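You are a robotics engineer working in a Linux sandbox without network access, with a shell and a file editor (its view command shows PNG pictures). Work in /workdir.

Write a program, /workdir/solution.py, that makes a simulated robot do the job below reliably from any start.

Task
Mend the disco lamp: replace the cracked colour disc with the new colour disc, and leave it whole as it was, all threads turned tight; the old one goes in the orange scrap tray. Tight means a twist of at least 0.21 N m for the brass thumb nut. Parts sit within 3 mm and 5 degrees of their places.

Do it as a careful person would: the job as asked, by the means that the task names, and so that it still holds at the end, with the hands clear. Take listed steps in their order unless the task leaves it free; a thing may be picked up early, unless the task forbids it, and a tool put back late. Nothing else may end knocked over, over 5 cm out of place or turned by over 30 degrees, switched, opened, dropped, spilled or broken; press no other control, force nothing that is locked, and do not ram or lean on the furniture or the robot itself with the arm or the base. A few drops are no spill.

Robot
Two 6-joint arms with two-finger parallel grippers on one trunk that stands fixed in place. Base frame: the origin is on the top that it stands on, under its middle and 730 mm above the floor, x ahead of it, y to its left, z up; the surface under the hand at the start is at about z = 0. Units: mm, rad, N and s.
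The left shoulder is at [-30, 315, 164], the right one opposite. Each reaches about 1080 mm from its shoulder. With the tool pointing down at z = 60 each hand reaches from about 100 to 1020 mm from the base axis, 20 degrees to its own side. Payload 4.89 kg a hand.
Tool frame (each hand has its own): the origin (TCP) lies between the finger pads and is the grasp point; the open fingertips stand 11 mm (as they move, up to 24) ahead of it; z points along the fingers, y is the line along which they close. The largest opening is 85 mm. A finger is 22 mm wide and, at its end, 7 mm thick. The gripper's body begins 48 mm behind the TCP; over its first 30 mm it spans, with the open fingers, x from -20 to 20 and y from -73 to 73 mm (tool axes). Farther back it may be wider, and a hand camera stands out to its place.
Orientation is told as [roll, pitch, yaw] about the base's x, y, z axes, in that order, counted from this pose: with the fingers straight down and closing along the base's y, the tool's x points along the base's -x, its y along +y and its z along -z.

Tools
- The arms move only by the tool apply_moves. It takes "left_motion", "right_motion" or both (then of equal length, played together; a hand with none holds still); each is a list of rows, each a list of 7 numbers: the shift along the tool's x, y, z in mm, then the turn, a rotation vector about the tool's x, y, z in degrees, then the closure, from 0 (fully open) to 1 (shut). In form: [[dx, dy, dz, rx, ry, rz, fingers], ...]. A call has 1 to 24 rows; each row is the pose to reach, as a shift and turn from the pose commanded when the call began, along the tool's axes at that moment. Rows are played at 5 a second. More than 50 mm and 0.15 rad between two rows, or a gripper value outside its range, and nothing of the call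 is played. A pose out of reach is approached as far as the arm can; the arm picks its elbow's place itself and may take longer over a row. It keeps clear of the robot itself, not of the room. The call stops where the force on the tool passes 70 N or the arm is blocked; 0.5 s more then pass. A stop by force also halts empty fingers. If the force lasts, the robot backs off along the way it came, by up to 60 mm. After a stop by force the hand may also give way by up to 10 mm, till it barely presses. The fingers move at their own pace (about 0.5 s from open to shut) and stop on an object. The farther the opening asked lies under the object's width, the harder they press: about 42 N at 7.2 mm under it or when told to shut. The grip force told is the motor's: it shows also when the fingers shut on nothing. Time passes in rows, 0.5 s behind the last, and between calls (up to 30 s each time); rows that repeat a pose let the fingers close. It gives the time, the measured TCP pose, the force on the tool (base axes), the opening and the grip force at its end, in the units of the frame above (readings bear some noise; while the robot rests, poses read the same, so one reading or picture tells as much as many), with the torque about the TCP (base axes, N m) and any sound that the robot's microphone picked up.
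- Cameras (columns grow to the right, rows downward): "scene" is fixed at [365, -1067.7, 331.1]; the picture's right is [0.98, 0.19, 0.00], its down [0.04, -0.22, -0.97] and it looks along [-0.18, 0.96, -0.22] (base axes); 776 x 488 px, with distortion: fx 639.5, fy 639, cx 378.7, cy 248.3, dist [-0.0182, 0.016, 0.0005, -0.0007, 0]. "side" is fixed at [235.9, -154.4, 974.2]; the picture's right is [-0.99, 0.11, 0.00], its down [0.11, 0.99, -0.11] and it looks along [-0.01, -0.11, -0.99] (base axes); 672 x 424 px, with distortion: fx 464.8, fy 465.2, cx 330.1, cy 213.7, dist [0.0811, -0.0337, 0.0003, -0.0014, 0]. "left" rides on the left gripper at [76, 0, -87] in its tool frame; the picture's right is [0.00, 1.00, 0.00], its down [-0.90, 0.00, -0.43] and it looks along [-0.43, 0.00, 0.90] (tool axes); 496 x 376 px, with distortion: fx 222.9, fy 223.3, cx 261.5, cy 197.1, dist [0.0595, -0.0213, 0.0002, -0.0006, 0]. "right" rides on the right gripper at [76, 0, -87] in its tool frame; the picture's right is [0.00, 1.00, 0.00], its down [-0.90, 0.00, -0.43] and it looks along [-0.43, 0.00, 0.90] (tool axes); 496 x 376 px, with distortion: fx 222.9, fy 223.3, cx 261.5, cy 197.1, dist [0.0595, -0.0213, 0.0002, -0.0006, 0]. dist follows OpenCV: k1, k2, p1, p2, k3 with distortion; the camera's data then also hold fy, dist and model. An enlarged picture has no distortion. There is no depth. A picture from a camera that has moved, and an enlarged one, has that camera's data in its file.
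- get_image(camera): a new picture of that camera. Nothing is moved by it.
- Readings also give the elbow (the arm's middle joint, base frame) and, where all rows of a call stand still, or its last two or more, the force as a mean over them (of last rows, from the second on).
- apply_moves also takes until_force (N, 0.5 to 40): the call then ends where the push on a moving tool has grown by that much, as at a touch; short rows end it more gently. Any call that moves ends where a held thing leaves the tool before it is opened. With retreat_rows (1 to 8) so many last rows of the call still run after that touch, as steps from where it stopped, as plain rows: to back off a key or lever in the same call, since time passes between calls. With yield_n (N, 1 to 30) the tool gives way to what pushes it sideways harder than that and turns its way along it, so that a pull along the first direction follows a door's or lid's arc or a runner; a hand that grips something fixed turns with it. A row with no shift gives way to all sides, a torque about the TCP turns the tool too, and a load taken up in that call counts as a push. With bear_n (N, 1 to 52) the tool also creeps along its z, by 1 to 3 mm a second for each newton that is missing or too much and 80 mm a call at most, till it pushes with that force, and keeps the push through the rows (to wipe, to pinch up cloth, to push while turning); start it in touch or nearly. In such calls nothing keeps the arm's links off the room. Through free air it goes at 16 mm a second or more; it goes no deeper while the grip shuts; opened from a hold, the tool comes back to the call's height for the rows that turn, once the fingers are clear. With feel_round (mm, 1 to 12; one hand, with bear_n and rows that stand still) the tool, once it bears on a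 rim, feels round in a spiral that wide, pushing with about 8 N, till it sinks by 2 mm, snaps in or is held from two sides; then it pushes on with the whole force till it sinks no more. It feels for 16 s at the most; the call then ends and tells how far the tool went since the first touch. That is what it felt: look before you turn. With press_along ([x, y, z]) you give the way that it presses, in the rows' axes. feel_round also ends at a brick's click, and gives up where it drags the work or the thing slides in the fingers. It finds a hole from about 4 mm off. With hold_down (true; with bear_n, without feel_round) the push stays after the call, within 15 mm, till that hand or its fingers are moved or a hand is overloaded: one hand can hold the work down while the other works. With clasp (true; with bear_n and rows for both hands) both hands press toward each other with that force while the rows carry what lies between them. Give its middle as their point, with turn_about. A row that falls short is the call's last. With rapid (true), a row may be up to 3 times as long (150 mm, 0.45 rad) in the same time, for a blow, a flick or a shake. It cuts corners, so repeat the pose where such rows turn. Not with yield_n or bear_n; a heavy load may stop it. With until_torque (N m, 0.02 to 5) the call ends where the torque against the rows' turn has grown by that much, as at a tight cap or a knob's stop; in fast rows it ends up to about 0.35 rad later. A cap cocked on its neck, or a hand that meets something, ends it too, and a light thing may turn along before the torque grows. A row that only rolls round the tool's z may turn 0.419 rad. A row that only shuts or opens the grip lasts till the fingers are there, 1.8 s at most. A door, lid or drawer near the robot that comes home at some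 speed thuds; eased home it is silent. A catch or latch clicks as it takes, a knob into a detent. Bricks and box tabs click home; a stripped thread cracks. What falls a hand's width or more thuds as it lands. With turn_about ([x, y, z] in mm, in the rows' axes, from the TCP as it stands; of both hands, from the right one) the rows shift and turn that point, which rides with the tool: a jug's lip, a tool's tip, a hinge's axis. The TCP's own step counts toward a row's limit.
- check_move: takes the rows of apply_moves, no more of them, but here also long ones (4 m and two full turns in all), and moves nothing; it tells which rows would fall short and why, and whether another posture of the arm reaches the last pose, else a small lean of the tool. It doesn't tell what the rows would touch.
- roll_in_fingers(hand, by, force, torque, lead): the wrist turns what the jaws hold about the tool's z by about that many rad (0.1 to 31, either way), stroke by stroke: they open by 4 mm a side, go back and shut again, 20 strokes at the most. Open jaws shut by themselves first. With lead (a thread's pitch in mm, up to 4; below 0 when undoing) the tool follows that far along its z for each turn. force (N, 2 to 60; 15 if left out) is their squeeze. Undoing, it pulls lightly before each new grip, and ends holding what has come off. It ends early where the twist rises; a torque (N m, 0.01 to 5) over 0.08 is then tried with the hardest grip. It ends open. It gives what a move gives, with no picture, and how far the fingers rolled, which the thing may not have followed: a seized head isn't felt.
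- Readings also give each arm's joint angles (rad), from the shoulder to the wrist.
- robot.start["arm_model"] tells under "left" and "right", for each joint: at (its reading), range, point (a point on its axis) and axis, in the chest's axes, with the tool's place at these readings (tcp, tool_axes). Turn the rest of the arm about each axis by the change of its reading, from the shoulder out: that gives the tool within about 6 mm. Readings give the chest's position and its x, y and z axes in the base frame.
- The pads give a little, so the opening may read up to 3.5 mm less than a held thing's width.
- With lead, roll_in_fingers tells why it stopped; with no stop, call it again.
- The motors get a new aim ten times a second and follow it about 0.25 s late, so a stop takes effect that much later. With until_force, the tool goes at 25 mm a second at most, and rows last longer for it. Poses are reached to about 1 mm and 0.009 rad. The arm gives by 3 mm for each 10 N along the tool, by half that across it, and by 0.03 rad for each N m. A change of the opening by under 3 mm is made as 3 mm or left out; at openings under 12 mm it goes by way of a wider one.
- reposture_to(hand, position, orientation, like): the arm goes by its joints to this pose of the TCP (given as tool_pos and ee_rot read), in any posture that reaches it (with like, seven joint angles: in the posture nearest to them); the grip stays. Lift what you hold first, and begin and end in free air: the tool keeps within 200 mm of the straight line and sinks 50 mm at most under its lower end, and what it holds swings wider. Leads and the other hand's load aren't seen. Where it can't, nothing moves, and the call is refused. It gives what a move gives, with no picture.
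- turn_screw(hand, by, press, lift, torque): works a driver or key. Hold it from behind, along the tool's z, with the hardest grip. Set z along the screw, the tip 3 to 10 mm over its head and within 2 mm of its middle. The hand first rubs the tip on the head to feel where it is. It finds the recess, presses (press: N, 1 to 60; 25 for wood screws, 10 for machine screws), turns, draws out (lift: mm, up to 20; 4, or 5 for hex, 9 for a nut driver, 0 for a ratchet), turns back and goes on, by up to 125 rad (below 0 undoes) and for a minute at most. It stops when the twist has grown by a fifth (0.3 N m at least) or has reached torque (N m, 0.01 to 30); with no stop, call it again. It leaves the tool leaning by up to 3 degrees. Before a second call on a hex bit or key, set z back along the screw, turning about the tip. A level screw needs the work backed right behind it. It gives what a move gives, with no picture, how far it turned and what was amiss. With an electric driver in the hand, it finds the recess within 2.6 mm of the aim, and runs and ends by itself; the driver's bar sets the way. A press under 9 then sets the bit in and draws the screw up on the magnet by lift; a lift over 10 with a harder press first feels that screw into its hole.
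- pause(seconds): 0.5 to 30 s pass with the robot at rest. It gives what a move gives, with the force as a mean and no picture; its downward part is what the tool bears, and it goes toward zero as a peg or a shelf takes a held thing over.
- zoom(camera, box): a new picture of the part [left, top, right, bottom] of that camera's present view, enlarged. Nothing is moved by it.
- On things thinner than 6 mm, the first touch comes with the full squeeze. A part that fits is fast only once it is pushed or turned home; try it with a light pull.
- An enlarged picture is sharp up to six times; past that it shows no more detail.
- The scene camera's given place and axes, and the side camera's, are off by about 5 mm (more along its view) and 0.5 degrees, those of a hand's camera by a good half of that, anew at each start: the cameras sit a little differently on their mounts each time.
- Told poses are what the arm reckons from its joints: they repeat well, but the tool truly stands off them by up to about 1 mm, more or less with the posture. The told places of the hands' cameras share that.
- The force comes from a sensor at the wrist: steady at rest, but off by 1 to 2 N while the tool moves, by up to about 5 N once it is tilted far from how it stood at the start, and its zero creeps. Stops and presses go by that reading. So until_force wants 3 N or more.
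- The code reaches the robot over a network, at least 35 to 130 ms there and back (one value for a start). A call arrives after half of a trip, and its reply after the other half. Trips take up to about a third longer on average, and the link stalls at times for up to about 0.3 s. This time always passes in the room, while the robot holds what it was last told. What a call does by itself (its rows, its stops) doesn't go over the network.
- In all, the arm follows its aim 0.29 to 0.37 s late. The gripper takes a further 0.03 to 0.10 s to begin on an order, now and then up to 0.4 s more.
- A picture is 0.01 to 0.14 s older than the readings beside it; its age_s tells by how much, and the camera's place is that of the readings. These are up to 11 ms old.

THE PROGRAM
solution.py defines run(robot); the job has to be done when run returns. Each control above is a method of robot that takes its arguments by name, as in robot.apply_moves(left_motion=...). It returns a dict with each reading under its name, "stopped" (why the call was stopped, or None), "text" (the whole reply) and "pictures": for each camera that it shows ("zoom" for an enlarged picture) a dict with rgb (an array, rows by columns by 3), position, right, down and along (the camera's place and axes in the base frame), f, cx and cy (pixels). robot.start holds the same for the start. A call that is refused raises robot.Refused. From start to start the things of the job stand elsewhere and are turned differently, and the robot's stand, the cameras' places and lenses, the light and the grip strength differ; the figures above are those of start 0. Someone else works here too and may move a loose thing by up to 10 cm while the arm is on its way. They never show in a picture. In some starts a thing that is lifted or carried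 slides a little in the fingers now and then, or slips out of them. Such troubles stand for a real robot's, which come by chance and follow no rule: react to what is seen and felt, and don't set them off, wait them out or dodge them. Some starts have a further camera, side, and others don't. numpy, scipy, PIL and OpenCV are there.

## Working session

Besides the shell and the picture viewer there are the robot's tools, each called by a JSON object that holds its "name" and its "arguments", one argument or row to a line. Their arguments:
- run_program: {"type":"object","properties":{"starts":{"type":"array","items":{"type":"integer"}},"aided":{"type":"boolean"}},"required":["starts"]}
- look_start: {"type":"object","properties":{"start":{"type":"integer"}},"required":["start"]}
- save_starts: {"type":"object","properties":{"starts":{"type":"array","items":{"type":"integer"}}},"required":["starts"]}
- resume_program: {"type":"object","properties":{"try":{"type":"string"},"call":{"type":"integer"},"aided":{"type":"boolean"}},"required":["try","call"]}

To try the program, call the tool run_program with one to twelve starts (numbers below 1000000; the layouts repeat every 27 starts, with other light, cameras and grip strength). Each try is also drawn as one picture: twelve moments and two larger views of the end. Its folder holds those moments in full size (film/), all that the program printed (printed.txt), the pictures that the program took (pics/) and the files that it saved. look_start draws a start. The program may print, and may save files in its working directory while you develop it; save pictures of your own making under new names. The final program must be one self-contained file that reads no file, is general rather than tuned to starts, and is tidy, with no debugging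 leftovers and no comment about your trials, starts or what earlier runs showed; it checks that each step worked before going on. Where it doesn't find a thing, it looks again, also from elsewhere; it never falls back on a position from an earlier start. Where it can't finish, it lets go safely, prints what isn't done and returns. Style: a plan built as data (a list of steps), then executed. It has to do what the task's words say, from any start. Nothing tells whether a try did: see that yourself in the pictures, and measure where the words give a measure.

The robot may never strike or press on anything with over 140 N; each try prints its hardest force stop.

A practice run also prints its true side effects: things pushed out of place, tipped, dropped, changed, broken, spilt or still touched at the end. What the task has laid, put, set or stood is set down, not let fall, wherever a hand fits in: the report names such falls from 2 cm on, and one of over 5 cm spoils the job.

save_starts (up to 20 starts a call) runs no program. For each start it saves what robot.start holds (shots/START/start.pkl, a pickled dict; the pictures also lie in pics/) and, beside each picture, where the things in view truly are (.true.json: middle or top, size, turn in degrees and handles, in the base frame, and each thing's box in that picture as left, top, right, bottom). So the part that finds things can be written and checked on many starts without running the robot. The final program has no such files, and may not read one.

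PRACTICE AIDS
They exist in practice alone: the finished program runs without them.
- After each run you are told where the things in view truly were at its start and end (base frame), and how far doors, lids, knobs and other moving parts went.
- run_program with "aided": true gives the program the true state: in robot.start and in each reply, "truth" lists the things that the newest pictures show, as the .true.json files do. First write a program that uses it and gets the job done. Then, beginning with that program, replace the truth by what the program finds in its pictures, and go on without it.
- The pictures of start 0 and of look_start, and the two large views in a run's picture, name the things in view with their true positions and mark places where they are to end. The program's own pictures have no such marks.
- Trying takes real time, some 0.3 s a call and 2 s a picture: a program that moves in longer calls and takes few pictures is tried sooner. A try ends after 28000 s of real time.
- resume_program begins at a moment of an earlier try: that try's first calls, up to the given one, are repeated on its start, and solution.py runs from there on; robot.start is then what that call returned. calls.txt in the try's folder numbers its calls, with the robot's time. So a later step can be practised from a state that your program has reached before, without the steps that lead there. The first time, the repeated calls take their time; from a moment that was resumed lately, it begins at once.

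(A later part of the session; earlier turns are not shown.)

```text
    955 fallen r36 views 2 at [ 447.7  -518.32    0.  ] -> [ 425.2  -493.93   36.  ] tilt 90 head 135 q0.37 1s [true orange scrap tray [406.0, -414.0] z[9.0, 31.0] tilt 0]
    972 fallen r36 views 3 at [ 503.7  -514.32    0.  ] -> [ 479.51 -489.81   36.7 ] tilt 80 head 131 q0.19 2s [true orange scrap tray [406.0, -414.0] z[9.0, 31.0] tilt 0]
    983 fallen r36 views 3 at [ 397.46 -233.97   13.  ] -> [ 397.75 -235.24   52.25] tilt 120 head -45 q0.35 2s [true purple dome guard [403.0, -239.0] z[9.0, 87.0] tilt 0]
    986 candidates dome [[294.0, -326.0, 61.0], [20.0, -12.0, 7.0], [200.0, -238.0, 61.0], [-20.0, -52.0, 7.0]] true [([371.0, -105.0, 34.0], 119), ([403.0, -239.0, 48.0], 0)]
    1020 fallen r36 views 2 at [-20.3  -52.32   0.  ] -> [  1.67 -36.7   36.57] tilt 110 head -88 q0.54 1s [true new colour disc [156.0, -139.0] z[9.0, 27.0] tilt 0]
    1042 fallen r36 views 3 at [ 293.93 -326.21   54.  ] -> [ 274.76 -331.48   89.45] tilt 100 head 41 q0.46 2s [true cracked colour disc [261.0, -261.0] z[62.0, 80.0] tilt 0]
1042 set_aside dome: the dome is not found
1047 Not done: set aside dome; set aside cap; scrap cracked disc; fit new disc; fit cap; fit dome; fit guard; fit left nut; tighten left nut; fit right nut; tighten right nut; scrap cracked disc; inspect

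start 30: the program ran to its end; ended at 732 s after 421 calls; force stops 0; side effects: disco worn was dropped, not set down; picture: runs/018_start30/film.png
truly, at the start (base frame, mm): new colour disc middle [114.0, -157.0, 22.0], turned 95.0 degrees; prism dome middle [262.0, -262.0, 85.0], turned -45.0 degrees; purple dome guard middle [262.0, -262.0, 100.0], turned -45.0 degrees; red spindle cap middle [262.0, -262.0, 89.0], turned -45.0 degrees; brass thumb nut middle [214.0, -214.0, 74.0], turned -45.0 degrees; brass thumb nut middle [310.0, -310.0, 74.0], turned -45.0 degrees; cracked colour disc middle [262.0, -262.0, 71.0], turned -45.0 degrees; disco scrap top [407.0, -414.0, 13.0], turned -45.0 degrees; disco lamp leaflet middle [477.0, -6.0, 133.0], turned -55.0 degrees; orange scrap tray middle [407.0, -414.0, 20.0], turned -45.0 degrees; disco lamp board middle [297.0, -226.0, 15.0], turned -45.0 degrees; disco lamp housing middle [262.0, -262.0, 50.0], turned -45.0 degrees
truly, at the end (base frame, mm): new colour disc middle [262.0, -261.0, 71.0], turned 96.0 degrees; prism dome middle [262.0, -261.0, 85.0], turned -47.0 degrees; purple dome guard middle [262.0, -262.0, 100.0], turned -45.0 degrees; red spindle cap middle [262.0, -261.0, 89.0], turned -44.0 degrees; brass thumb nut middle [256.0, -55.0, 18.0], turned -68.0 degrees; brass thumb nut middle [490.0, -311.0, 18.0], turned -51.0 degrees; cracked colour disc middle [409.0, -414.0, 22.0], turned -45.0 degrees; disco scrap top [407.0, -413.0, 13.0], turned -45.0 degrees; disco lamp housing middle [262.0, -261.0, 50.0], turned -45.0 degrees; disco lamp board middle [298.0, -226.0, 15.0], turned -45.0 degrees; disco lamp leaflet middle [477.0, -6.0, 133.0], turned -55.0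 degrees; orange scrap tray middle [407.0, -413.0, 20.0], turned -45.0 degrees
DROP cracked disc [409.4, -413.6, 114.6] call 162
163 scrap cracked disc: the held thing left the tool
    171 candidates cracked disc [[411.0, -414.0, 31.0], [407.0, -412.0, 31.0], [311.0, -309.0, 72.0], [267.0, -266.0, 72.0]] true [([409.0, -414.0, 22.0], 0)]
    182 candidates new disc [[262.0, -263.0, 72.0], [252.0, -333.0, 27.0], [114.0, -158.0, 27.0], [252.0, -325.0, 72.0]] true [([114.0, -157.0, 22.0], 10)]
DROP dome [435.8, -266.5, 150.5] call 271
272 fit dome: the held thing left the tool
    280 candidates dome [[436.0, -266.0, 16.0], [386.0, -44.0, 7.0], [407.0, -380.0, 20.0], [494.0, -152.0, 7.0]] true [([435.0, -266.0, 40.0], 0), ([331.0, -162.0, 48.0], 0)]
DROP guard [263.1, -260.1, 207.1] call 316
317 fit guard: the held thing left the tool
    325 candidates guard [[281.0, -274.0, 13.0]] true [([280.0, -242.0, 123.0], 34)]
    331 candidates guard [[338.0, -301.0, 13.0]] true [([280.0, -242.0, 123.0], 34)]
    337 candidates guard [[224.0, -183.0, 13.0]] true [([280.0, -242.0, 123.0], 34)]
353 fit guard: the fingers missed the guard
    364 candidates guard [[268.0, -275.0, 13.0]] true [([262.0, -262.0, 100.0], 0)]
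    367 candidates guard [[336.0, -293.0, 13.0]] true [([262.0, -262.0, 100.0], 0)]
    373 candidates guard [[232.0, -189.0, 13.0]] true [([262.0, -262.0, 100.0], 0)]
376 fit guard: the guard is not found
    384 candidates guard [[268.0, -275.0, 13.0]] true [([262.0, -262.0, 100.0], 0)]
    387 candidates guard [[336.0, -293.0, 13.0]] true [([262.0, -262.0, 100.0], 0)]
    393 candidates guard [[232.0, -189.0, 13.0]] true [([262.0, -262.0, 100.0], 0)]
396 fit guard: the guard is not found
    404 candidates guard [[268.0, -275.0, 13.0]] true [([262.0, -262.0, 100.0], 0)]
    407 candidates guard [[336.0, -293.0, 13.0]] true [([262.0, -262.0, 100.0], 0)]
    413 candidates guard [[232.0, -189.0, 13.0]] true [([262.0, -262.0, 100.0], 0)]
416 fit guard: the guard is not found
421 Not done: fit guard; fit left nut; tighten left nut; fit right nut; tighten right nut; scrap cracked disc; inspect

start 31: the program ran to its end; ended at 1258 s after 567 calls; force stops 0; side effects: none; picture: runs/018_start31/film.png
truly, at the start (base frame, mm): new colour disc middle [289.0, 271.0, 18.0], turned -71.0 degrees; prism dome middle [250.0, 80.0, 85.0], turned -90.0 degrees; purple dome guard middle [250.0, 80.0, 100.0], turned -90.0 degrees; red spindle cap middle [250.0, 80.0, 89.0], turned -90.0 degrees; brass thumb nut middle [250.0, 148.0, 74.0], turned -90.0 degrees; brass thumb nut middle [250.0, 12.0, 74.0], turned -90.0 degrees; cracked colour disc middle [250.0, 80.0, 71.0], turned -90.0 degrees; disco scrap top [245.0, -130.0, 13.0], turned -90.0 degrees; disco lamp leaflet middle [593.0, 186.0, 133.0], turned -81.0 degrees; disco lamp board middle [300.0, 80.0, 15.0], turned -90.0 degrees; disco lamp housing middle [250.0, 80.0, 50.0], turned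 -90.0 degrees; orange scrap tray middle [245.0, -130.0, 20.0], turned -90.0 degrees
truly, at the end (base frame, mm): new colour disc middle [290.0, 270.0, 18.0], turned -71.0 degrees; prism dome middle [368.0, -37.0, 40.0], turned -86.0 degrees; purple dome guard middle [366.0, 114.0, 48.0], turned -90.0 degrees; red spindle cap middle [249.0, 84.0, 89.0], turned -87.0 degrees; brass thumb nut middle [390.0, 230.0, 18.0], turned -112.0 degrees; brass thumb nut middle [380.0, -115.0, 18.0], turned -95.0 degrees; cracked colour disc middle [249.0, 83.0, 71.0], turned -87.0 degrees; disco scrap top [247.0, -131.0, 13.0], turned -90.0 degrees; disco lamp housing middle [249.0, 84.0, 50.0], turned -87.0 degrees; disco lamp board middle [302.0, 79.0, 15.0], turned -90.0 degrees; disco lamp leaflet middle [593.0, 186.0, 133.0], turned -81.0 degrees; orange scrap tray middle [247.0, -131.0, 20.0], turned -90.0 degrees
.0], [488.0, 140.0, 16.0]] true [([249.0, 84.0, 89.0], 0)]
    465 candidates cap [[208.0, -3.0, 70.0], [488.0, 15.0, 16.0], [203.0, -15.0, 25.0], [488.0, 139.0, 16.0]] true [([249.0, 84.0, 89.0], 0)]
    471 candidates cap [[208.0, -3.0, 70.0], [488.0, 12.0, 16.0], [191.0, 174.0, 25.0], [488.0, 138.0, 16.0]] true [([249.0, 84.0, 89.0], 0)]
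    477 candidates cap [[208.0, -3.0, 70.0], [488.0, 12.0, 16.0], [191.0, 174.0, 25.0], [488.0, 138.0, 16.0]] true [([249.0, 84.0, 89.0], 0)]
480 set_aside cap: the cap does not stand
    488 candidates cap [[207.0, -4.0, 70.0], [488.0, 14.0, 16.0], [198.0, 164.0, 70.0], [488.0, 140.0, 16.0]] true [([249.0, 84.0, 89.0], 0)]
    494 candidates cap [[208.0, -3.0, 70.0], [488.0, 13.0, 16.0], [256.0, 16.0, 70.0], [488.0, 139.0, 16.0]] true [([249.0, 84.0, 89.0], 0)]
    500 candidates cap [[207.0, -3.0, 70.0], [488.0, 11.0, 16.0], [203.0, -15.0, 25.0], [488.0, 137.0, 16.0]] true [([249.0, 84.0, 89.0], 0)]
    506 candidates cap [[203.0, -15.0, 25.0], [488.0, 13.0, 16.0], [208.0, -4.0, 70.0], [488.0, 139.0, 16.0]] true [([249.0, 84.0, 89.0], 0)]
    512 candidates cap [[203.0, -15.0, 25.0], [488.0, 11.0, 16.0], [257.0, 16.0, 70.0], [488.0, 137.0, 16.0]] true [([249.0, 84.0, 89.0], 0)]
    518 candidates cap [[208.0, -3.0, 70.0], [488.0, 11.0, 16.0], [203.0, -15.0, 25.0], [488.0, 137.0, 16.0]] true [([249.0, 84.0, 89.0], 0)]
521 set_aside cap: the cap does not stand
    529 candidates cap [[257.0, 15.0, 70.0], [488.0, 14.0, 16.0], [207.0, -4.0, 70.0], [488.0, 140.0, 16.0]] true [([249.0, 84.0, 89.0], 0)]
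    535 candidates cap [[191.0, 174.0, 25.0], [488.0, 12.0, 16.0], [208.0, -4.0, 70.0], [488.0, 138.0, 16.0]] true [([249.0, 84.0, 89.0], 0)]
    541 candidates cap [[203.0, -15.0, 25.0], [488.0, 11.0, 16.0], [191.0, 174.0, 25.0], [488.0, 137.0, 16.0]] true [([249.0, 84.0, 89.0], 0)]
    547 candidates cap [[208.0, -3.0, 70.0], [488.0, 13.0, 16.0], [203.0, -15.0, 25.0], [488.0, 137.0, 16.0]] true [([249.0, 84.0, 89.0], 0)]
    553 candidates cap [[208.0, -4.0, 70.0], [488.0, 12.0, 16.0], [257.0, 15.0, 70.0], [488.0, 138.0, 16.0]] true [([249.0, 84.0, 89.0], 0)]
    559 candidates cap [[191.0, 174.0, 25.0], [488.0, 14.0, 16.0], [208.0, -4.0, 70.0], [488.0, 140.0, 16.0]] true [([249.0, 84.0, 89.0], 0)]
562 set_aside cap: the cap does not stand
567 Not done: set aside cap; scrap cracked disc; fit new disc; fit cap; fit dome; fit guard; fit left nut; tighten left nut; fit right nut; tighten right nut; scrap cracked disc; inspect

start 32: the program ran to its end; ended at 881 s after 354 calls; force stops 0; side effects: none; picture: runs/018_start32/film.png
truly, at the start (base frame, mm): new colour disc middle [122.0, -163.0, 18.0], turned 148.0 degrees; prism dome middle [262.0, -262.0, 85.0], turned -45.0 degrees; purple dome guard middle [262.0, -262.0, 100.0], turned -45.0 degrees; red spindle cap middle [262.0, -262.0, 89.0], turned -45.0 degrees; brass thumb nut middle [214.0, -214.0, 74.0], turned -45.0 degrees; brass thumb nut middle [310.0, -310.0, 74.0], turned -45.0 degrees; cracked colour disc middle [262.0, -262.0, 71.0], turned -45.0 degrees; disco scrap top [407.0, -414.0, 13.0], turned -45.0 degrees; disco lamp leaflet middle [476.0, -12.0, 133.0], turned -51.0 degrees; orange scrap tray middle [407.0, -414.0, 20.0], turned -45.0 degrees
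truly, at the end (base frame, mm): new colour disc middle [120.0, -162.0, 18.0], turned 148.0 degrees; prism dome middle [259.0, -270.0, 85.0], turned -40.0 degrees; purple dome guard middle [258.0, -269.0, 100.0], turned -39.0 degrees; red spindle cap middle [258.0, -268.0, 89.0], turned -39.0 degrees; brass thumb nut middle [206.0, -226.0, 74.0], turned -39.0 degrees; brass thumb nut middle [311.0, -311.0, 80.0], turned 93.0 degrees; cracked colour disc middle [258.0, -268.0, 71.0], turned -41.0 degrees; disco scrap top [406.0, -413.0, 13.0], turned -45.0 degrees; disco lamp housing middle [258.0, -268.0, 50.0], turned -39.0 degrees; disco lamp board middle [296.0, -226.0, 15.0], turned -45.0 degrees; disco lamp leaflet middle [476.0, -12.0, 133.0], turned -51.0 degrees; orange scrap tray middle [406.0, -413.0, 20.0], turned -45.0 degrees
DROP right nut [309.2, -309.9, 147.5] call 46
47 unscrew right nut: the held thing left the tool
    55 candidates right nut [[311.0, -311.0, 83.0], [371.0, -32.0, 18.0], [407.0, -346.0, 31.0], [485.0, -146.0, 18.0]] true [([214.0, -213.0, 74.0], 0), ([310.0, -310.0, 80.0], 0)]
126 unscrew right nut: the right nut does not come off
199 unscrew right nut: the right nut does not come off
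272 unscrew right nut: the right nut does not come off
345 unscrew right nut: the right nut does not come off
346 let_go : the place is out of reach
354 Not done: unscrew right nut; set aside right nut; unscrew left nut; set aside left nut; set aside guard; set aside dome; set aside cap; scrap cracked disc; fit new disc; fit cap; fit dome; fit guard; fit left nut; tighten left nut; fit right nut; tighten right nut; scrap cracked disc; inspect

start 33: the program ran to its end; ended at 1040 s after 415 calls; force stops 0; side effects: none; picture: runs/018_start33/film.png
truly, at the start (base frame, mm): new colour disc middle [130.0, -157.0, 18.0], turned -64.0 degrees; prism dome middle [262.0, -262.0, 85.0], turned -45.0 degrees; purple dome guard middle [262.0, -262.0, 100.0], turned -45.0 degrees; red spindle cap middle [262.0, -262.0, 89.0], turned -45.0 degrees; brass thumb nut middle [214.0, -214.0, 74.0], turned -45.0 degrees; brass thumb nut middle [310.0, -310.0, 74.0], turned -45.0 degrees; cracked colour disc middle [262.0, -262.0, 71.0], turned -45.0 degrees; disco scrap top [407.0, -414.0, 13.0], turned -45.0 degrees; orange scrap tray middle [407.0, -414.0, 20.0], turned -45.0 degrees; disco lamp leaflet middle [438.0, -13.0, 133.0], turned -42.0 degrees; disco lamp housing middle [262.0, -262.0, 50.0], turned -45.0 degrees; disco lamp board middle [297.0, -226.0, 15.0], turned -45.0 degrees
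truly, at the end (base frame, mm): new colour disc middle [133.0, -157.0, 18.0], turned -63.0 degrees; prism dome middle [262.0, -258.0, 85.0], turned -42.0 degrees; purple dome guard middle [261.0, -258.0, 100.0], turned -41.0 degrees; red spindle cap middle [261.0, -259.0, 89.0], turned -41.0 degrees; brass thumb nut middle [209.0, -214.0, 80.0], turned -81.0 degrees; brass thumb nut middle [492.0, -309.0, 18.0], turned -23.0 degrees; cracked colour disc middle [261.0, -258.0, 71.0], turned -41.0 degrees; disco scrap top [411.0, -413.0, 13.0], turned -45.0 degrees; disco lamp housing middle [261.0, -259.0, 50.0], turned -41.0 degrees; disco lamp board middle [300.0, -226.0, 15.0], turned -45.0 degrees; disco lamp leaflet middle [438.0, -13.0, 133.0], turned -42.0 degrees; orange scrap tray middle [411.0, -413.0, 20.0], turned -45.0 degrees
DROP left nut [225.8, -173.7, 167.2] call 86
87 set_aside left nut: the held thing left the tool
    95 candidates left nut [[214.0, -213.0, 83.0], [214.0, -214.0, 83.0], [131.0, -157.0, 27.0], [130.0, -152.0, 27.0]] true [([214.0, -214.0, 80.0], 0), ([489.0, -310.0, 18.0], 0)]
172 set_aside left nut: the left nut does not come off
251 set_aside left nut: the left nut does not come off
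330 set_aside left nut: the left nut does not come off
409 set_aside left nut: the left nut does not come off
415 Not done: set aside left nut; set aside guard; set aside dome; set aside cap; scrap cracked disc; fit new disc; fit cap; fit dome; fit guard; fit left nut; tighten left nut; fit right nut; tighten right nut; scrap cracked disc; inspect

start 34: the program ran to its end; ended at 1057 s after 414 calls; force stops 0; side effects: none; picture: runs/018_start34/film.png
truly, at the start (base frame, mm): new colour disc middle [325.0, 284.0, 18.0], turned -15.0 degrees; prism dome middle [250.0, 80.0, 85.0], turned -90.0 degrees; purple dome guard middle [250.0, 80.0, 100.0], turned -90.0 degrees; red spindle cap middle [250.0, 80.0, 89.0], turned -90.0 degrees; brass thumb nut middle [250.0, 148.0, 74.0], turned -90.0 degrees; brass thumb nut middle [250.0, 12.0, 74.0], turned -90.0 degrees; cracked colour disc middle [250.0, 80.0, 71.0], turned -90.0 degrees; disco scrap top [245.0, -130.0, 13.0], turned -90.0 degrees; disco lamp leaflet middle [601.0, 154.0, 133.0], turned -87.0 degrees; disco lamp board middle [300.0, 80.0, 15.0], turned -90.0 degrees; disco lamp housing middle [250.0, 80.0, 50.0], turned -90.0 degrees; orange scrap tray middle [245.0, -130.0, 20.0], turned -90.0 degrees
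truly, at the end (base frame, mm): new colour disc middle [329.0, 284.0, 18.0], turned -14.0 degrees; prism dome middle [256.0, 84.0, 85.0], turned -86.0 degrees; purple dome guard middle [256.0, 85.0, 100.0], turned -85.0 degrees; red spindle cap middle [255.0, 84.0, 89.0], turned -85.0 degrees; brass thumb nut middle [250.0, 152.0, 80.0], turned 74.0 degrees; brass thumb nut middle [380.0, -158.0, 18.0], turned -67.0 degrees; cracked colour disc middle [256.0, 84.0, 71.0], turned -87.0 degrees; disco scrap top [249.0, -130.0, 13.0], turned -90.0 degrees; disco lamp housing middle [255.0, 84.0, 50.0], turned -85.0 degrees; disco lamp board middle [304.0, 80.0, 15.0], turned -90.0 degrees; disco lamp leaflet middle [601.0, 154.0, 133.0], turned -87.0 degrees; orange scrap tray middle [249.0, -130.0, 20.0], turned -90.0 degrees
DROP right nut [379.8, -112.7, 167.0] call 48
49 set_aside right nut: the held thing left the tool
    57 candidates right nut [[365.0, -97.0, 27.0], [366.0, -99.0, 27.0], [290.0, -171.0, 31.0], [488.0, 161.0, 18.0]] true [([250.0, 148.0, 74.0], 0), ([364.0, -97.0, 18.0], 0)]
DROP left nut [251.5, 149.4, 167.6] call 106
107 unscrew left nut: the held thing left the tool
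    115 candidates left nut [[252.0, 151.0, 83.0], [252.0, 155.0, 83.0], [326.0, 285.0, 27.0], [254.0, 177.0, 27.0]] true [([251.0, 149.0, 80.0], 0), ([377.0, -158.0, 18.0], 0)]
186 unscrew left nut: the left nut does not come off
259 unscrew left nut: the left nut does not come off
332 unscrew left nut: the left nut does not come off
405 unscrew left nut: the left nut does not come off
406 let_go : the place is out of reach
414 Not done: unscrew left nut; set aside left nut; set aside guard; set aside dome; set aside cap; scrap cracked disc; fit new disc; fit cap; fit dome; fit guard; fit left nut; tighten left nut; fit right nut; tighten right nut; scrap cracked disc; inspect

start 35: the program ran to its end; ended at 343 s after 178 calls; force stops 0; side effects: none; picture: runs/018_start35/film.png
truly, at the start (base frame, mm): new colour disc middle [200.0, 274.0, 18.0], turned -170.0 degrees; prism dome middle [250.0, 80.0, 85.0], turned -90.0 degrees; purple dome guard middle [250.0, 80.0, 100.0], turned -90.0 degrees; red spindle cap middle [250.0, 80.0, 89.0], turned -90.0 degrees; brass thumb nut middle [250.0, 148.0, 74.0], turned -90.0 degrees; brass thumb nut middle [250.0, 12.0, 74.0], turned -90.0 degrees; cracked colour disc middle [250.0, 80.0, 71.0], turned -90.0 degrees; disco scrap top [245.0, -130.0, 13.0], turned -90.0 degrees; disco lamp leaflet middle [586.0, 190.0, 133.0], turned -80.0 degrees
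truly, at the end (base frame, mm): new colour disc middle [200.0, 274.0, 18.0], turned -170.0 degrees; prism dome middle [249.0, 80.0, 85.0], turned -90.0 degrees; purple dome guard middle [368.0, 82.0, 53.0], turned -88.0 degrees; red spindle cap middle [249.0, 80.0, 89.0], turned -90.0 degrees; brass thumb nut middle [391.0, 230.0, 18.0], turned -96.0 degrees; brass thumb nut middle [376.0, -115.0, 18.0], turned -95.0 degrees; cracked colour disc middle [249.0, 80.0, 71.0], turned -90.0 degrees; disco scrap top [245.0, -130.0, 13.0], turned -90.0 degrees; disco lamp housing middle [249.0, 80.0, 50.0], turned -90.0 degrees; disco lamp board middle [300.0, 80.0, 15.0], turned -90.0 degrees; orange scrap tray middle [245.0, -130.0, 20.0], turned -90.0 degrees; disco lamp leaflet middle [609.0, 193.0, 133.0], turned -76.0 degrees
DROP guard [364.8, 100.7, 214.0] call 104
105 set_aside guard: the held thing left the tool
    113 candidates guard [] true [([368.0, 82.0, 53.0], 94)]
    116 candidates guard [[586.0, 20.0, 13.0]] true [([368.0, 82.0, 53.0], 94)]
    122 candidates guard [] true [([368.0, 82.0, 53.0], 94)]
122 set_aside guard: the guard is not found
    130 candidates guard [] true [([368.0, 82.0, 53.0], 94)]
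    133 candidates guard [[592.0, 38.0, 13.0]] true [([368.0, 82.0, 53.0], 94)]
    139 candidates guard [] true [([368.0, 82.0, 53.0], 94)]
139 set_aside guard: the guard is not found
    147 candidates guard [] true [([368.0, 82.0, 53.0], 94)]
    150 candidates guard [[608.0, 34.0, 13.0]] true [([368.0, 82.0, 53.0], 94)]
    156 candidates guard [] true [([368.0, 82.0, 53.0], 94)]
156 set_aside guard: the guard is not found
    164 candidates guard [] true [([368.0, 82.0, 53.0], 94)]
    167 candidates guard [[592.0, 10.0, 13.0]] true [([368.0, 82.0, 53.0], 94)]
    173 candidates guard [] true [([368.0, 82.0, 53.0], 94)]
173 set_aside guard: the guard is not found
178 Not done: set aside guard; set aside dome; set aside cap; scrap cracked disc; fit new disc; fit cap; fit dome; fit guard; fit left nut; tighten left nut; fit right nut; tighten right nut; scrap cracked disc; inspect

start 36: the program ran to its end; ended at 2256 s after 1137 calls; force stops 0; side effects: none; picture: runs/018_start36/film.png
truly, at the start (base frame, mm): new colour disc middle [103.0, -174.0, 18.0], turned -173.0 degrees; prism dome middle [262.0, -262.0, 85.0], turned -45.0 degrees; purple dome guard middle [262.0, -262.0, 100.0], turned -45.0 degrees; red spindle cap middle [262.0, -262.0, 89.0], turned -45.0 degrees; brass thumb nut middle [214.0, -214.0, 74.0], turned -45.0 degrees; brass thumb nut middle [310.0, -310.0, 74.0], turned -45.0 degrees; cracked colour disc middle [262.0, -262.0, 71.0], turned -45.0 degrees; disco scrap top [407.0, -414.0, 13.0], turned -45.0 degrees; disco lamp leaflet middle [470.0, -6.0, 133.0], turned -45.0 degrees; disco lamp housing middle [262.0, -262.0, 50.0], turned -45.0 degrees; orange scrap tray middle [407.0, -414.0, 20.0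], turned -45.0 degrees; disco lamp board middle [297.0, -226.0, 15.0], turned -45.0 degrees
truly, at the end (base frame, mm): new colour disc middle [404.0, -400.0, 22.0], turned -175.0 degrees; prism dome middle [273.0, -264.0, 85.0], turned -25.0 degrees; purple dome guard middle [273.0, -264.0, 100.0], turned -23.0 degrees; red spindle cap middle [273.0, -265.0, 89.0], turned 1.0 degrees; brass thumb nut middle [210.0, -238.0, 74.0], turned 19.0 degrees; brass thumb nut middle [335.0, -291.0, 74.0], turned 135.0 degrees; cracked colour disc middle [272.0, -264.0, 71.0], turned 31.0 degrees; disco scrap top [411.0, -413.0, 13.0], turned -45.0 degrees; disco lamp housing middle [273.0, -265.0, 50.0], turned -23.0 degrees; disco lamp board middle [301.0, -226.0, 15.0], turned -45.0 degrees; disco lamp leaflet middle [470.0, -6.0, 133.0], turned -45.0 degrees; orange scrap tray middle [411.0, -413.0, 20.0], turned -45.0 degrees
ilt 85 head 45 q0.58 1s [true cracked colour disc [410.0, -412.0] z[13.0, 31.0] tilt 0]
522 fit new disc: there is no room to stand the new disc up
    530 candidates new disc [[530.0, -329.0, 27.0], [279.0, -157.0, 31.0], [400.0, -391.0, 31.0], [239.0, -169.0, 72.0]] true [([106.0, -173.0, 18.0], 0)]
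    543 fallen r23.5 views 3 at [ 239.22 -168.75   54.  ] -> [ 265.2  -162.74   76.12] tilt 95 head 60 q0.48 1s [true purple dome guard [304.0, -132.0] z[9.0, 87.0] tilt 0]
    553 fallen r23.5 views 3 at [ 399.75 -390.58   13.  ] -> [ 410.87 -408.38   31.  ] tilt 0 head 0 q0.61 1s [true cracked colour disc [410.0, -412.0] z[13.0, 31.0] tilt 0]
DROP new disc [272.5, -254.6, 153.0] call 565
566 fit new disc: the held thing left the tool
    574 candidates new disc [[323.0, -180.0, 31.0], [334.0, -484.0, 18.0], [273.0, -254.0, 72.0], [320.0, -182.0, 31.0]] true [([106.0, -173.0, 18.0], 0)]
DROP right nut [331.3, -289.1, 151.9] call 787
788 fit right nut: the held thing left the tool
    796 candidates right nut [[332.0, -292.0, 83.0], [331.0, -293.0, 83.0], [345.0, -414.0, 31.0], [355.0, -305.0, 27.0]] true [([215.0, -219.0, 74.0], 0), ([330.0, -291.0, 80.0], 0)]
873 fit right nut: the right nut does not come off
    1019 candidates cracked disc [[471.0, -412.0, 31.0], [293.0, -492.0, 18.0], [332.0, -434.0, 18.0], [317.0, -454.0, 18.0]] true [([272.0, -264.0, 71.0], 0)]
    1042 fallen r23.5 views 2 at [ 317.32 -454.32    0.  ] -> [ 346.16 -424.7    26.27] tilt 80 head 47 q0.55 1s [true orange scrap tray [411.0, -413.0] z[9.0, 31.0] tilt 0]
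1046 scrap cracked disc: there is no room to stand the cracked disc up
    1054 candidates cracked disc [[471.0, -412.0, 31.0], [314.0, -447.0, 18.0], [332.0, -434.0, 18.0], [288.0, -483.0, 18.0]] true [([272.0, -264.0, 71.0], 0)]
    1083 fallen r23.5 views 2 at [ 332.05 -433.53    0.  ] -> [ 339.51 -441.84   23.5 ] tilt 90 head -129 q0.50 1s [true orange scrap tray [411.0, -413.0] z[9.0, 31.0] tilt 0]
    1092 fallen r23.5 views 2 at [ 314.16 -446.7     0.  ] -> [ 341.58 -416.41   24.98] tilt 85 head 54 q0.41 1s [true orange scrap tray [411.0, -413.0] z[9.0, 31.0] tilt 0]
    1100 fallen r23.5 views 2 at [ 471.46 -412.35   13.  ] -> [ 483.77 -382.95   31.86] tilt 105 head 47 q0.44 1s [true orange scrap tray [411.0, -413.0] z[9.0, 31.0] tilt 0]
    1103 candidates cracked disc [[370.0, -304.0, 27.0], [157.0, 117.0, 18.0], [109.0, -174.0, 27.0], [171.0, 75.0, 18.0]] true [([272.0, -264.0, 71.0], 0)]
1137 The lamp is mended.

start 37: the program ran to its end; ended at 1384 s after 822 calls; force stops 0; side effects: none; picture: runs/018_start37/film.png
truly, at the start (base frame, mm): new colour disc middle [201.0, 241.0, 18.0], turned -24.0 degrees; prism dome middle [250.0, 80.0, 85.0], turned -90.0 degrees; purple dome guard middle [250.0, 80.0, 100.0], turned -90.0 degrees; red spindle cap middle [250.0, 80.0, 89.0], turned -90.0 degrees; brass thumb nut middle [250.0, 148.0, 74.0], turned -90.0 degrees; brass thumb nut middle [250.0, 12.0, 74.0], turned -90.0 degrees; cracked colour disc middle [250.0, 80.0, 71.0], turned -90.0 degrees; disco scrap top [245.0, -130.0, 13.0], turned -90.0 degrees; disco lamp leaflet middle [601.0, 111.0, 133.0], turned -84.0 degrees; disco lamp board middle [300.0, 80.0, 15.0], turned -90.0 degrees; disco lamp housing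 middle [250.0, 80.0, 50.0], turned -90.0 degrees; orange scrap tray middle [245.0, -130.0, 20.0], turned -90.0 degrees
truly, at the end (base frame, mm): new colour disc middle [250.0, 80.0, 71.0], turned -22.0 degrees; prism dome middle [250.0, 80.0, 85.0], turned -89.0 degrees; purple dome guard middle [249.0, 80.0, 100.0], turned -90.0 degrees; red spindle cap middle [249.0, 80.0, 89.0], turned -66.0 degrees; brass thumb nut middle [249.0, 148.0, 74.0], turned -3.0 degrees; brass thumb nut middle [249.0, 12.0, 74.0], turned -173.0 degrees; cracked colour disc middle [243.0, -136.0, 22.0], turned -89.0 degrees; disco scrap top [245.0, -130.0, 13.0], turned -90.0 degrees; disco lamp housing middle [249.0, 80.0, 50.0], turned -90.0 degrees; disco lamp board middle [300.0, 80.0, 15.0], turned -90.0 degrees; disco lamp leaflet middle [606.0, 110.0, 133.0], turned -85.0 degrees; orange scrap tray middle [245.0, -130.0, 20.0], turned -90.0 degrees
], [305.0, 92.0, 27.0], [489.0, 152.0, 18.0]] true [([500.0, 357.0, 9.0], 180), ([377.0, -115.0, 18.0], 0)]
    469 fallen r13.5 views 3 at [488.71 151.76   0.  ] -> [491.36 159.23  14.49] tilt 85 head 180 q0.33 2s [true brass thumb nut [500.0, 357.0] z[0.0, 18.0] tilt 180]
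    479 fallen r13.5 views 3 at [305.12  92.35   9.  ] -> [289.37  94.65  23.49] tilt 85 head 180 q0.48 2s [true new colour disc [250.0, 80.0] z[62.0, 80.0] tilt 0]
    489 fallen r13.5 views 3 at [490.71  -4.24   0.  ] -> [499.65   9.89  12.24] tilt 115 head -177 q0.25 2s [true brass thumb nut [377.0, -115.0] z[9.0, 27.0] tilt 0]
    499 fallen r13.5 views 3 at [486.   345.58   0.  ] -> [499.8  357.66   0.  ] tilt 180 head 0 q0.68 2s [true brass thumb nut [500.0, 357.0] z[0.0, 18.0] tilt 180]
    521 candidates left nut [[390.0, 242.0, 27.0], [384.0, 234.0, 27.0], [250.0, 143.0, 83.0], [490.0, 348.0, 18.0]] true [([390.0, 243.0, 18.0], 180), ([377.0, -115.0, 18.0], 0)]
    540 fallen r13.5 views 3 at [489.88 347.58   0.  ] -> [501.01 337.81  16.79] tilt 70 head 125 q0.15 1s [true brass thumb nut [390.0, 243.0] z[9.0, 27.0] tilt 180]
    550 fallen r13.5 views 3 at [250.24 143.34  65.  ] -> [239.89 151.72  78.5 ] tilt 90 head -90 q0.27 1s [true new colour disc [250.0, 80.0] z[62.0, 80.0] tilt 0]
    560 fallen r13.5 views 3 at [383.88 233.58   9.  ] -> [390.21 242.78   9.  ] tilt 180 head 0 q0.67 2s [true brass thumb nut [390.0, 243.0] z[9.0, 27.0] tilt 180]
    578 candidates left nut [[353.0, 237.0, 27.0], [352.0, 235.0, 27.0], [240.0, 274.0, 27.0], [490.0, 347.0, 18.0]] true [([353.0, 239.0, 22.0], 90), ([377.0, -115.0, 18.0], 0)]
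    607 fallen r13.5 views 3 at [489.89 347.36   0.  ] -> [501.01 337.59  16.79] tilt 70 head 125 q0.14 1s [true brass thumb nut [353.0, 239.0] z[4.0, 40.0] tilt 90]
    617 fallen r13.5 views 3 at [239.59 273.71   9.  ] -> [240.74 277.74   9.  ] tilt 180 head 6 q0.33 2s [true brass thumb nut [353.0, 239.0] z[4.0, 40.0] tilt 90]
    627 fallen r13.5 views 3 at [351.89 235.36   9.  ] -> [352.46 229.93  22.5 ] tilt 90 head -90 q0.64 2s [true brass thumb nut [353.0, 239.0] z[4.0, 40.0] tilt 90]
644 fit left nut: the left nut does not stand
721 fit right nut: stopped in row 8 (left hand): the held thing left the tool; the commanded pose is now the measured one
    729 candidates right nut [[378.0, -115.0, 27.0], [490.0, -8.0, 18.0], [288.0, -171.0, 31.0], [490.0, 146.0, 18.0]] true [([249.0, 148.0, 74.0], 0), ([377.0, -115.0, 18.0], 0)]
822 The lamp is mended.

start 38: the program ran to its end; ended at 1316 s after 655 calls; force stops 0; side effects: none; picture: runs/018_start38/film.png
truly, at the start (base frame, mm): new colour disc middle [90.0, -165.0, 18.0], turned -131.0 degrees; prism dome middle [262.0, -262.0, 85.0], turned -45.0 degrees; purple dome guard middle [262.0, -262.0, 100.0], turned -45.0 degrees; red spindle cap middle [262.0, -262.0, 89.0], turned -45.0 degrees; brass thumb nut middle [214.0, -214.0, 74.0], turned -45.0 degrees; brass thumb nut middle [310.0, -310.0, 74.0], turned -45.0 degrees; cracked colour disc middle [262.0, -262.0, 71.0], turned -45.0 degrees; disco scrap top [407.0, -414.0, 13.0], turned -45.0 degrees; disco lamp leaflet middle [457.0, 4.0, 133.0], turned -43.0 degrees; orange scrap tray middle [407.0, -414.0, 20.0], turned -45.0 degrees; disco lamp board middle [297.0, -226.0, 15.0], turned -45.0 degrees
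truly, at the end (base frame, mm): new colour disc middle [260.0, -261.0, 71.0], turned -127.0 degrees; prism dome middle [260.0, -262.0, 85.0], turned -41.0 degrees; purple dome guard middle [260.0, -262.0, 100.0], turned -43.0 degrees; red spindle cap middle [259.0, -261.0, 89.0], turned -38.0 degrees; brass thumb nut middle [210.0, -215.0, 74.0], turned -80.0 degrees; brass thumb nut middle [309.0, -308.0, 74.0], turned 48.0 degrees; cracked colour disc middle [410.0, -414.0, 22.0], turned -46.0 degrees; disco scrap top [407.0, -413.0, 13.0], turned -45.0 degrees; disco lamp housing middle [259.0, -261.0, 50.0], turned -43.0 degrees; disco lamp board middle [297.0, -226.0, 15.0], turned -45.0 degrees; disco lamp leaflet middle [457.0, 4.0, 133.0], turned -43.0 degrees; orange scrap tray middle [407.0, -413.0, 20.0], turned -45.0 degrees
DROP right nut [309.2, -309.4, 157.8] call 46
47 unscrew right nut: the held thing left the tool
    55 candidates right nut [[306.0, -307.0, 83.0], [487.0, -152.0, 18.0], [339.0, -415.0, 31.0], [307.0, -310.0, 83.0]] true [([214.0, -213.0, 74.0], 0), ([308.0, -308.0, 81.0], 19)]
DROP left nut [213.5, -213.8, 148.2] call 138
139 unscrew left nut: the held thing left the tool
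    147 candidates left nut [[211.0, -213.0, 83.0], [162.0, -248.0, 27.0], [90.0, -164.0, 27.0], [188.0, -272.0, 27.0]] true [([213.0, -214.0, 80.0], 0), ([487.0, -311.0, 18.0], 0)]
218 unscrew left nut: the left nut does not come off
DROP cracked disc [259.0, -262.9, 137.9] call 332
333 scrap cracked disc: the held thing left the tool
    341 candidates cracked disc [[259.0, -262.0, 72.0], [393.0, -57.0, 18.0], [210.0, -214.0, 72.0], [267.0, -279.0, 72.0]] true [([260.0, -262.0, 71.0], 0)]
    370 candidates new disc [[90.0, -164.0, 27.0], [475.0, -138.0, 18.0], [260.0, -262.0, 72.0], [387.0, -50.0, 18.0]] true [([91.0, -165.0, 18.0], 0)]
DROP new disc [90.1, -166.0, 89.1] call 381
382 fit new disc: the held thing left the tool
    390 candidates new disc [[90.0, -165.0, 27.0], [260.0, -262.0, 72.0], [210.0, -215.0, 72.0], [86.0, -162.0, 27.0]] true [([90.0, -166.0, 18.0], 0)]
655 The lamp is mended.
```

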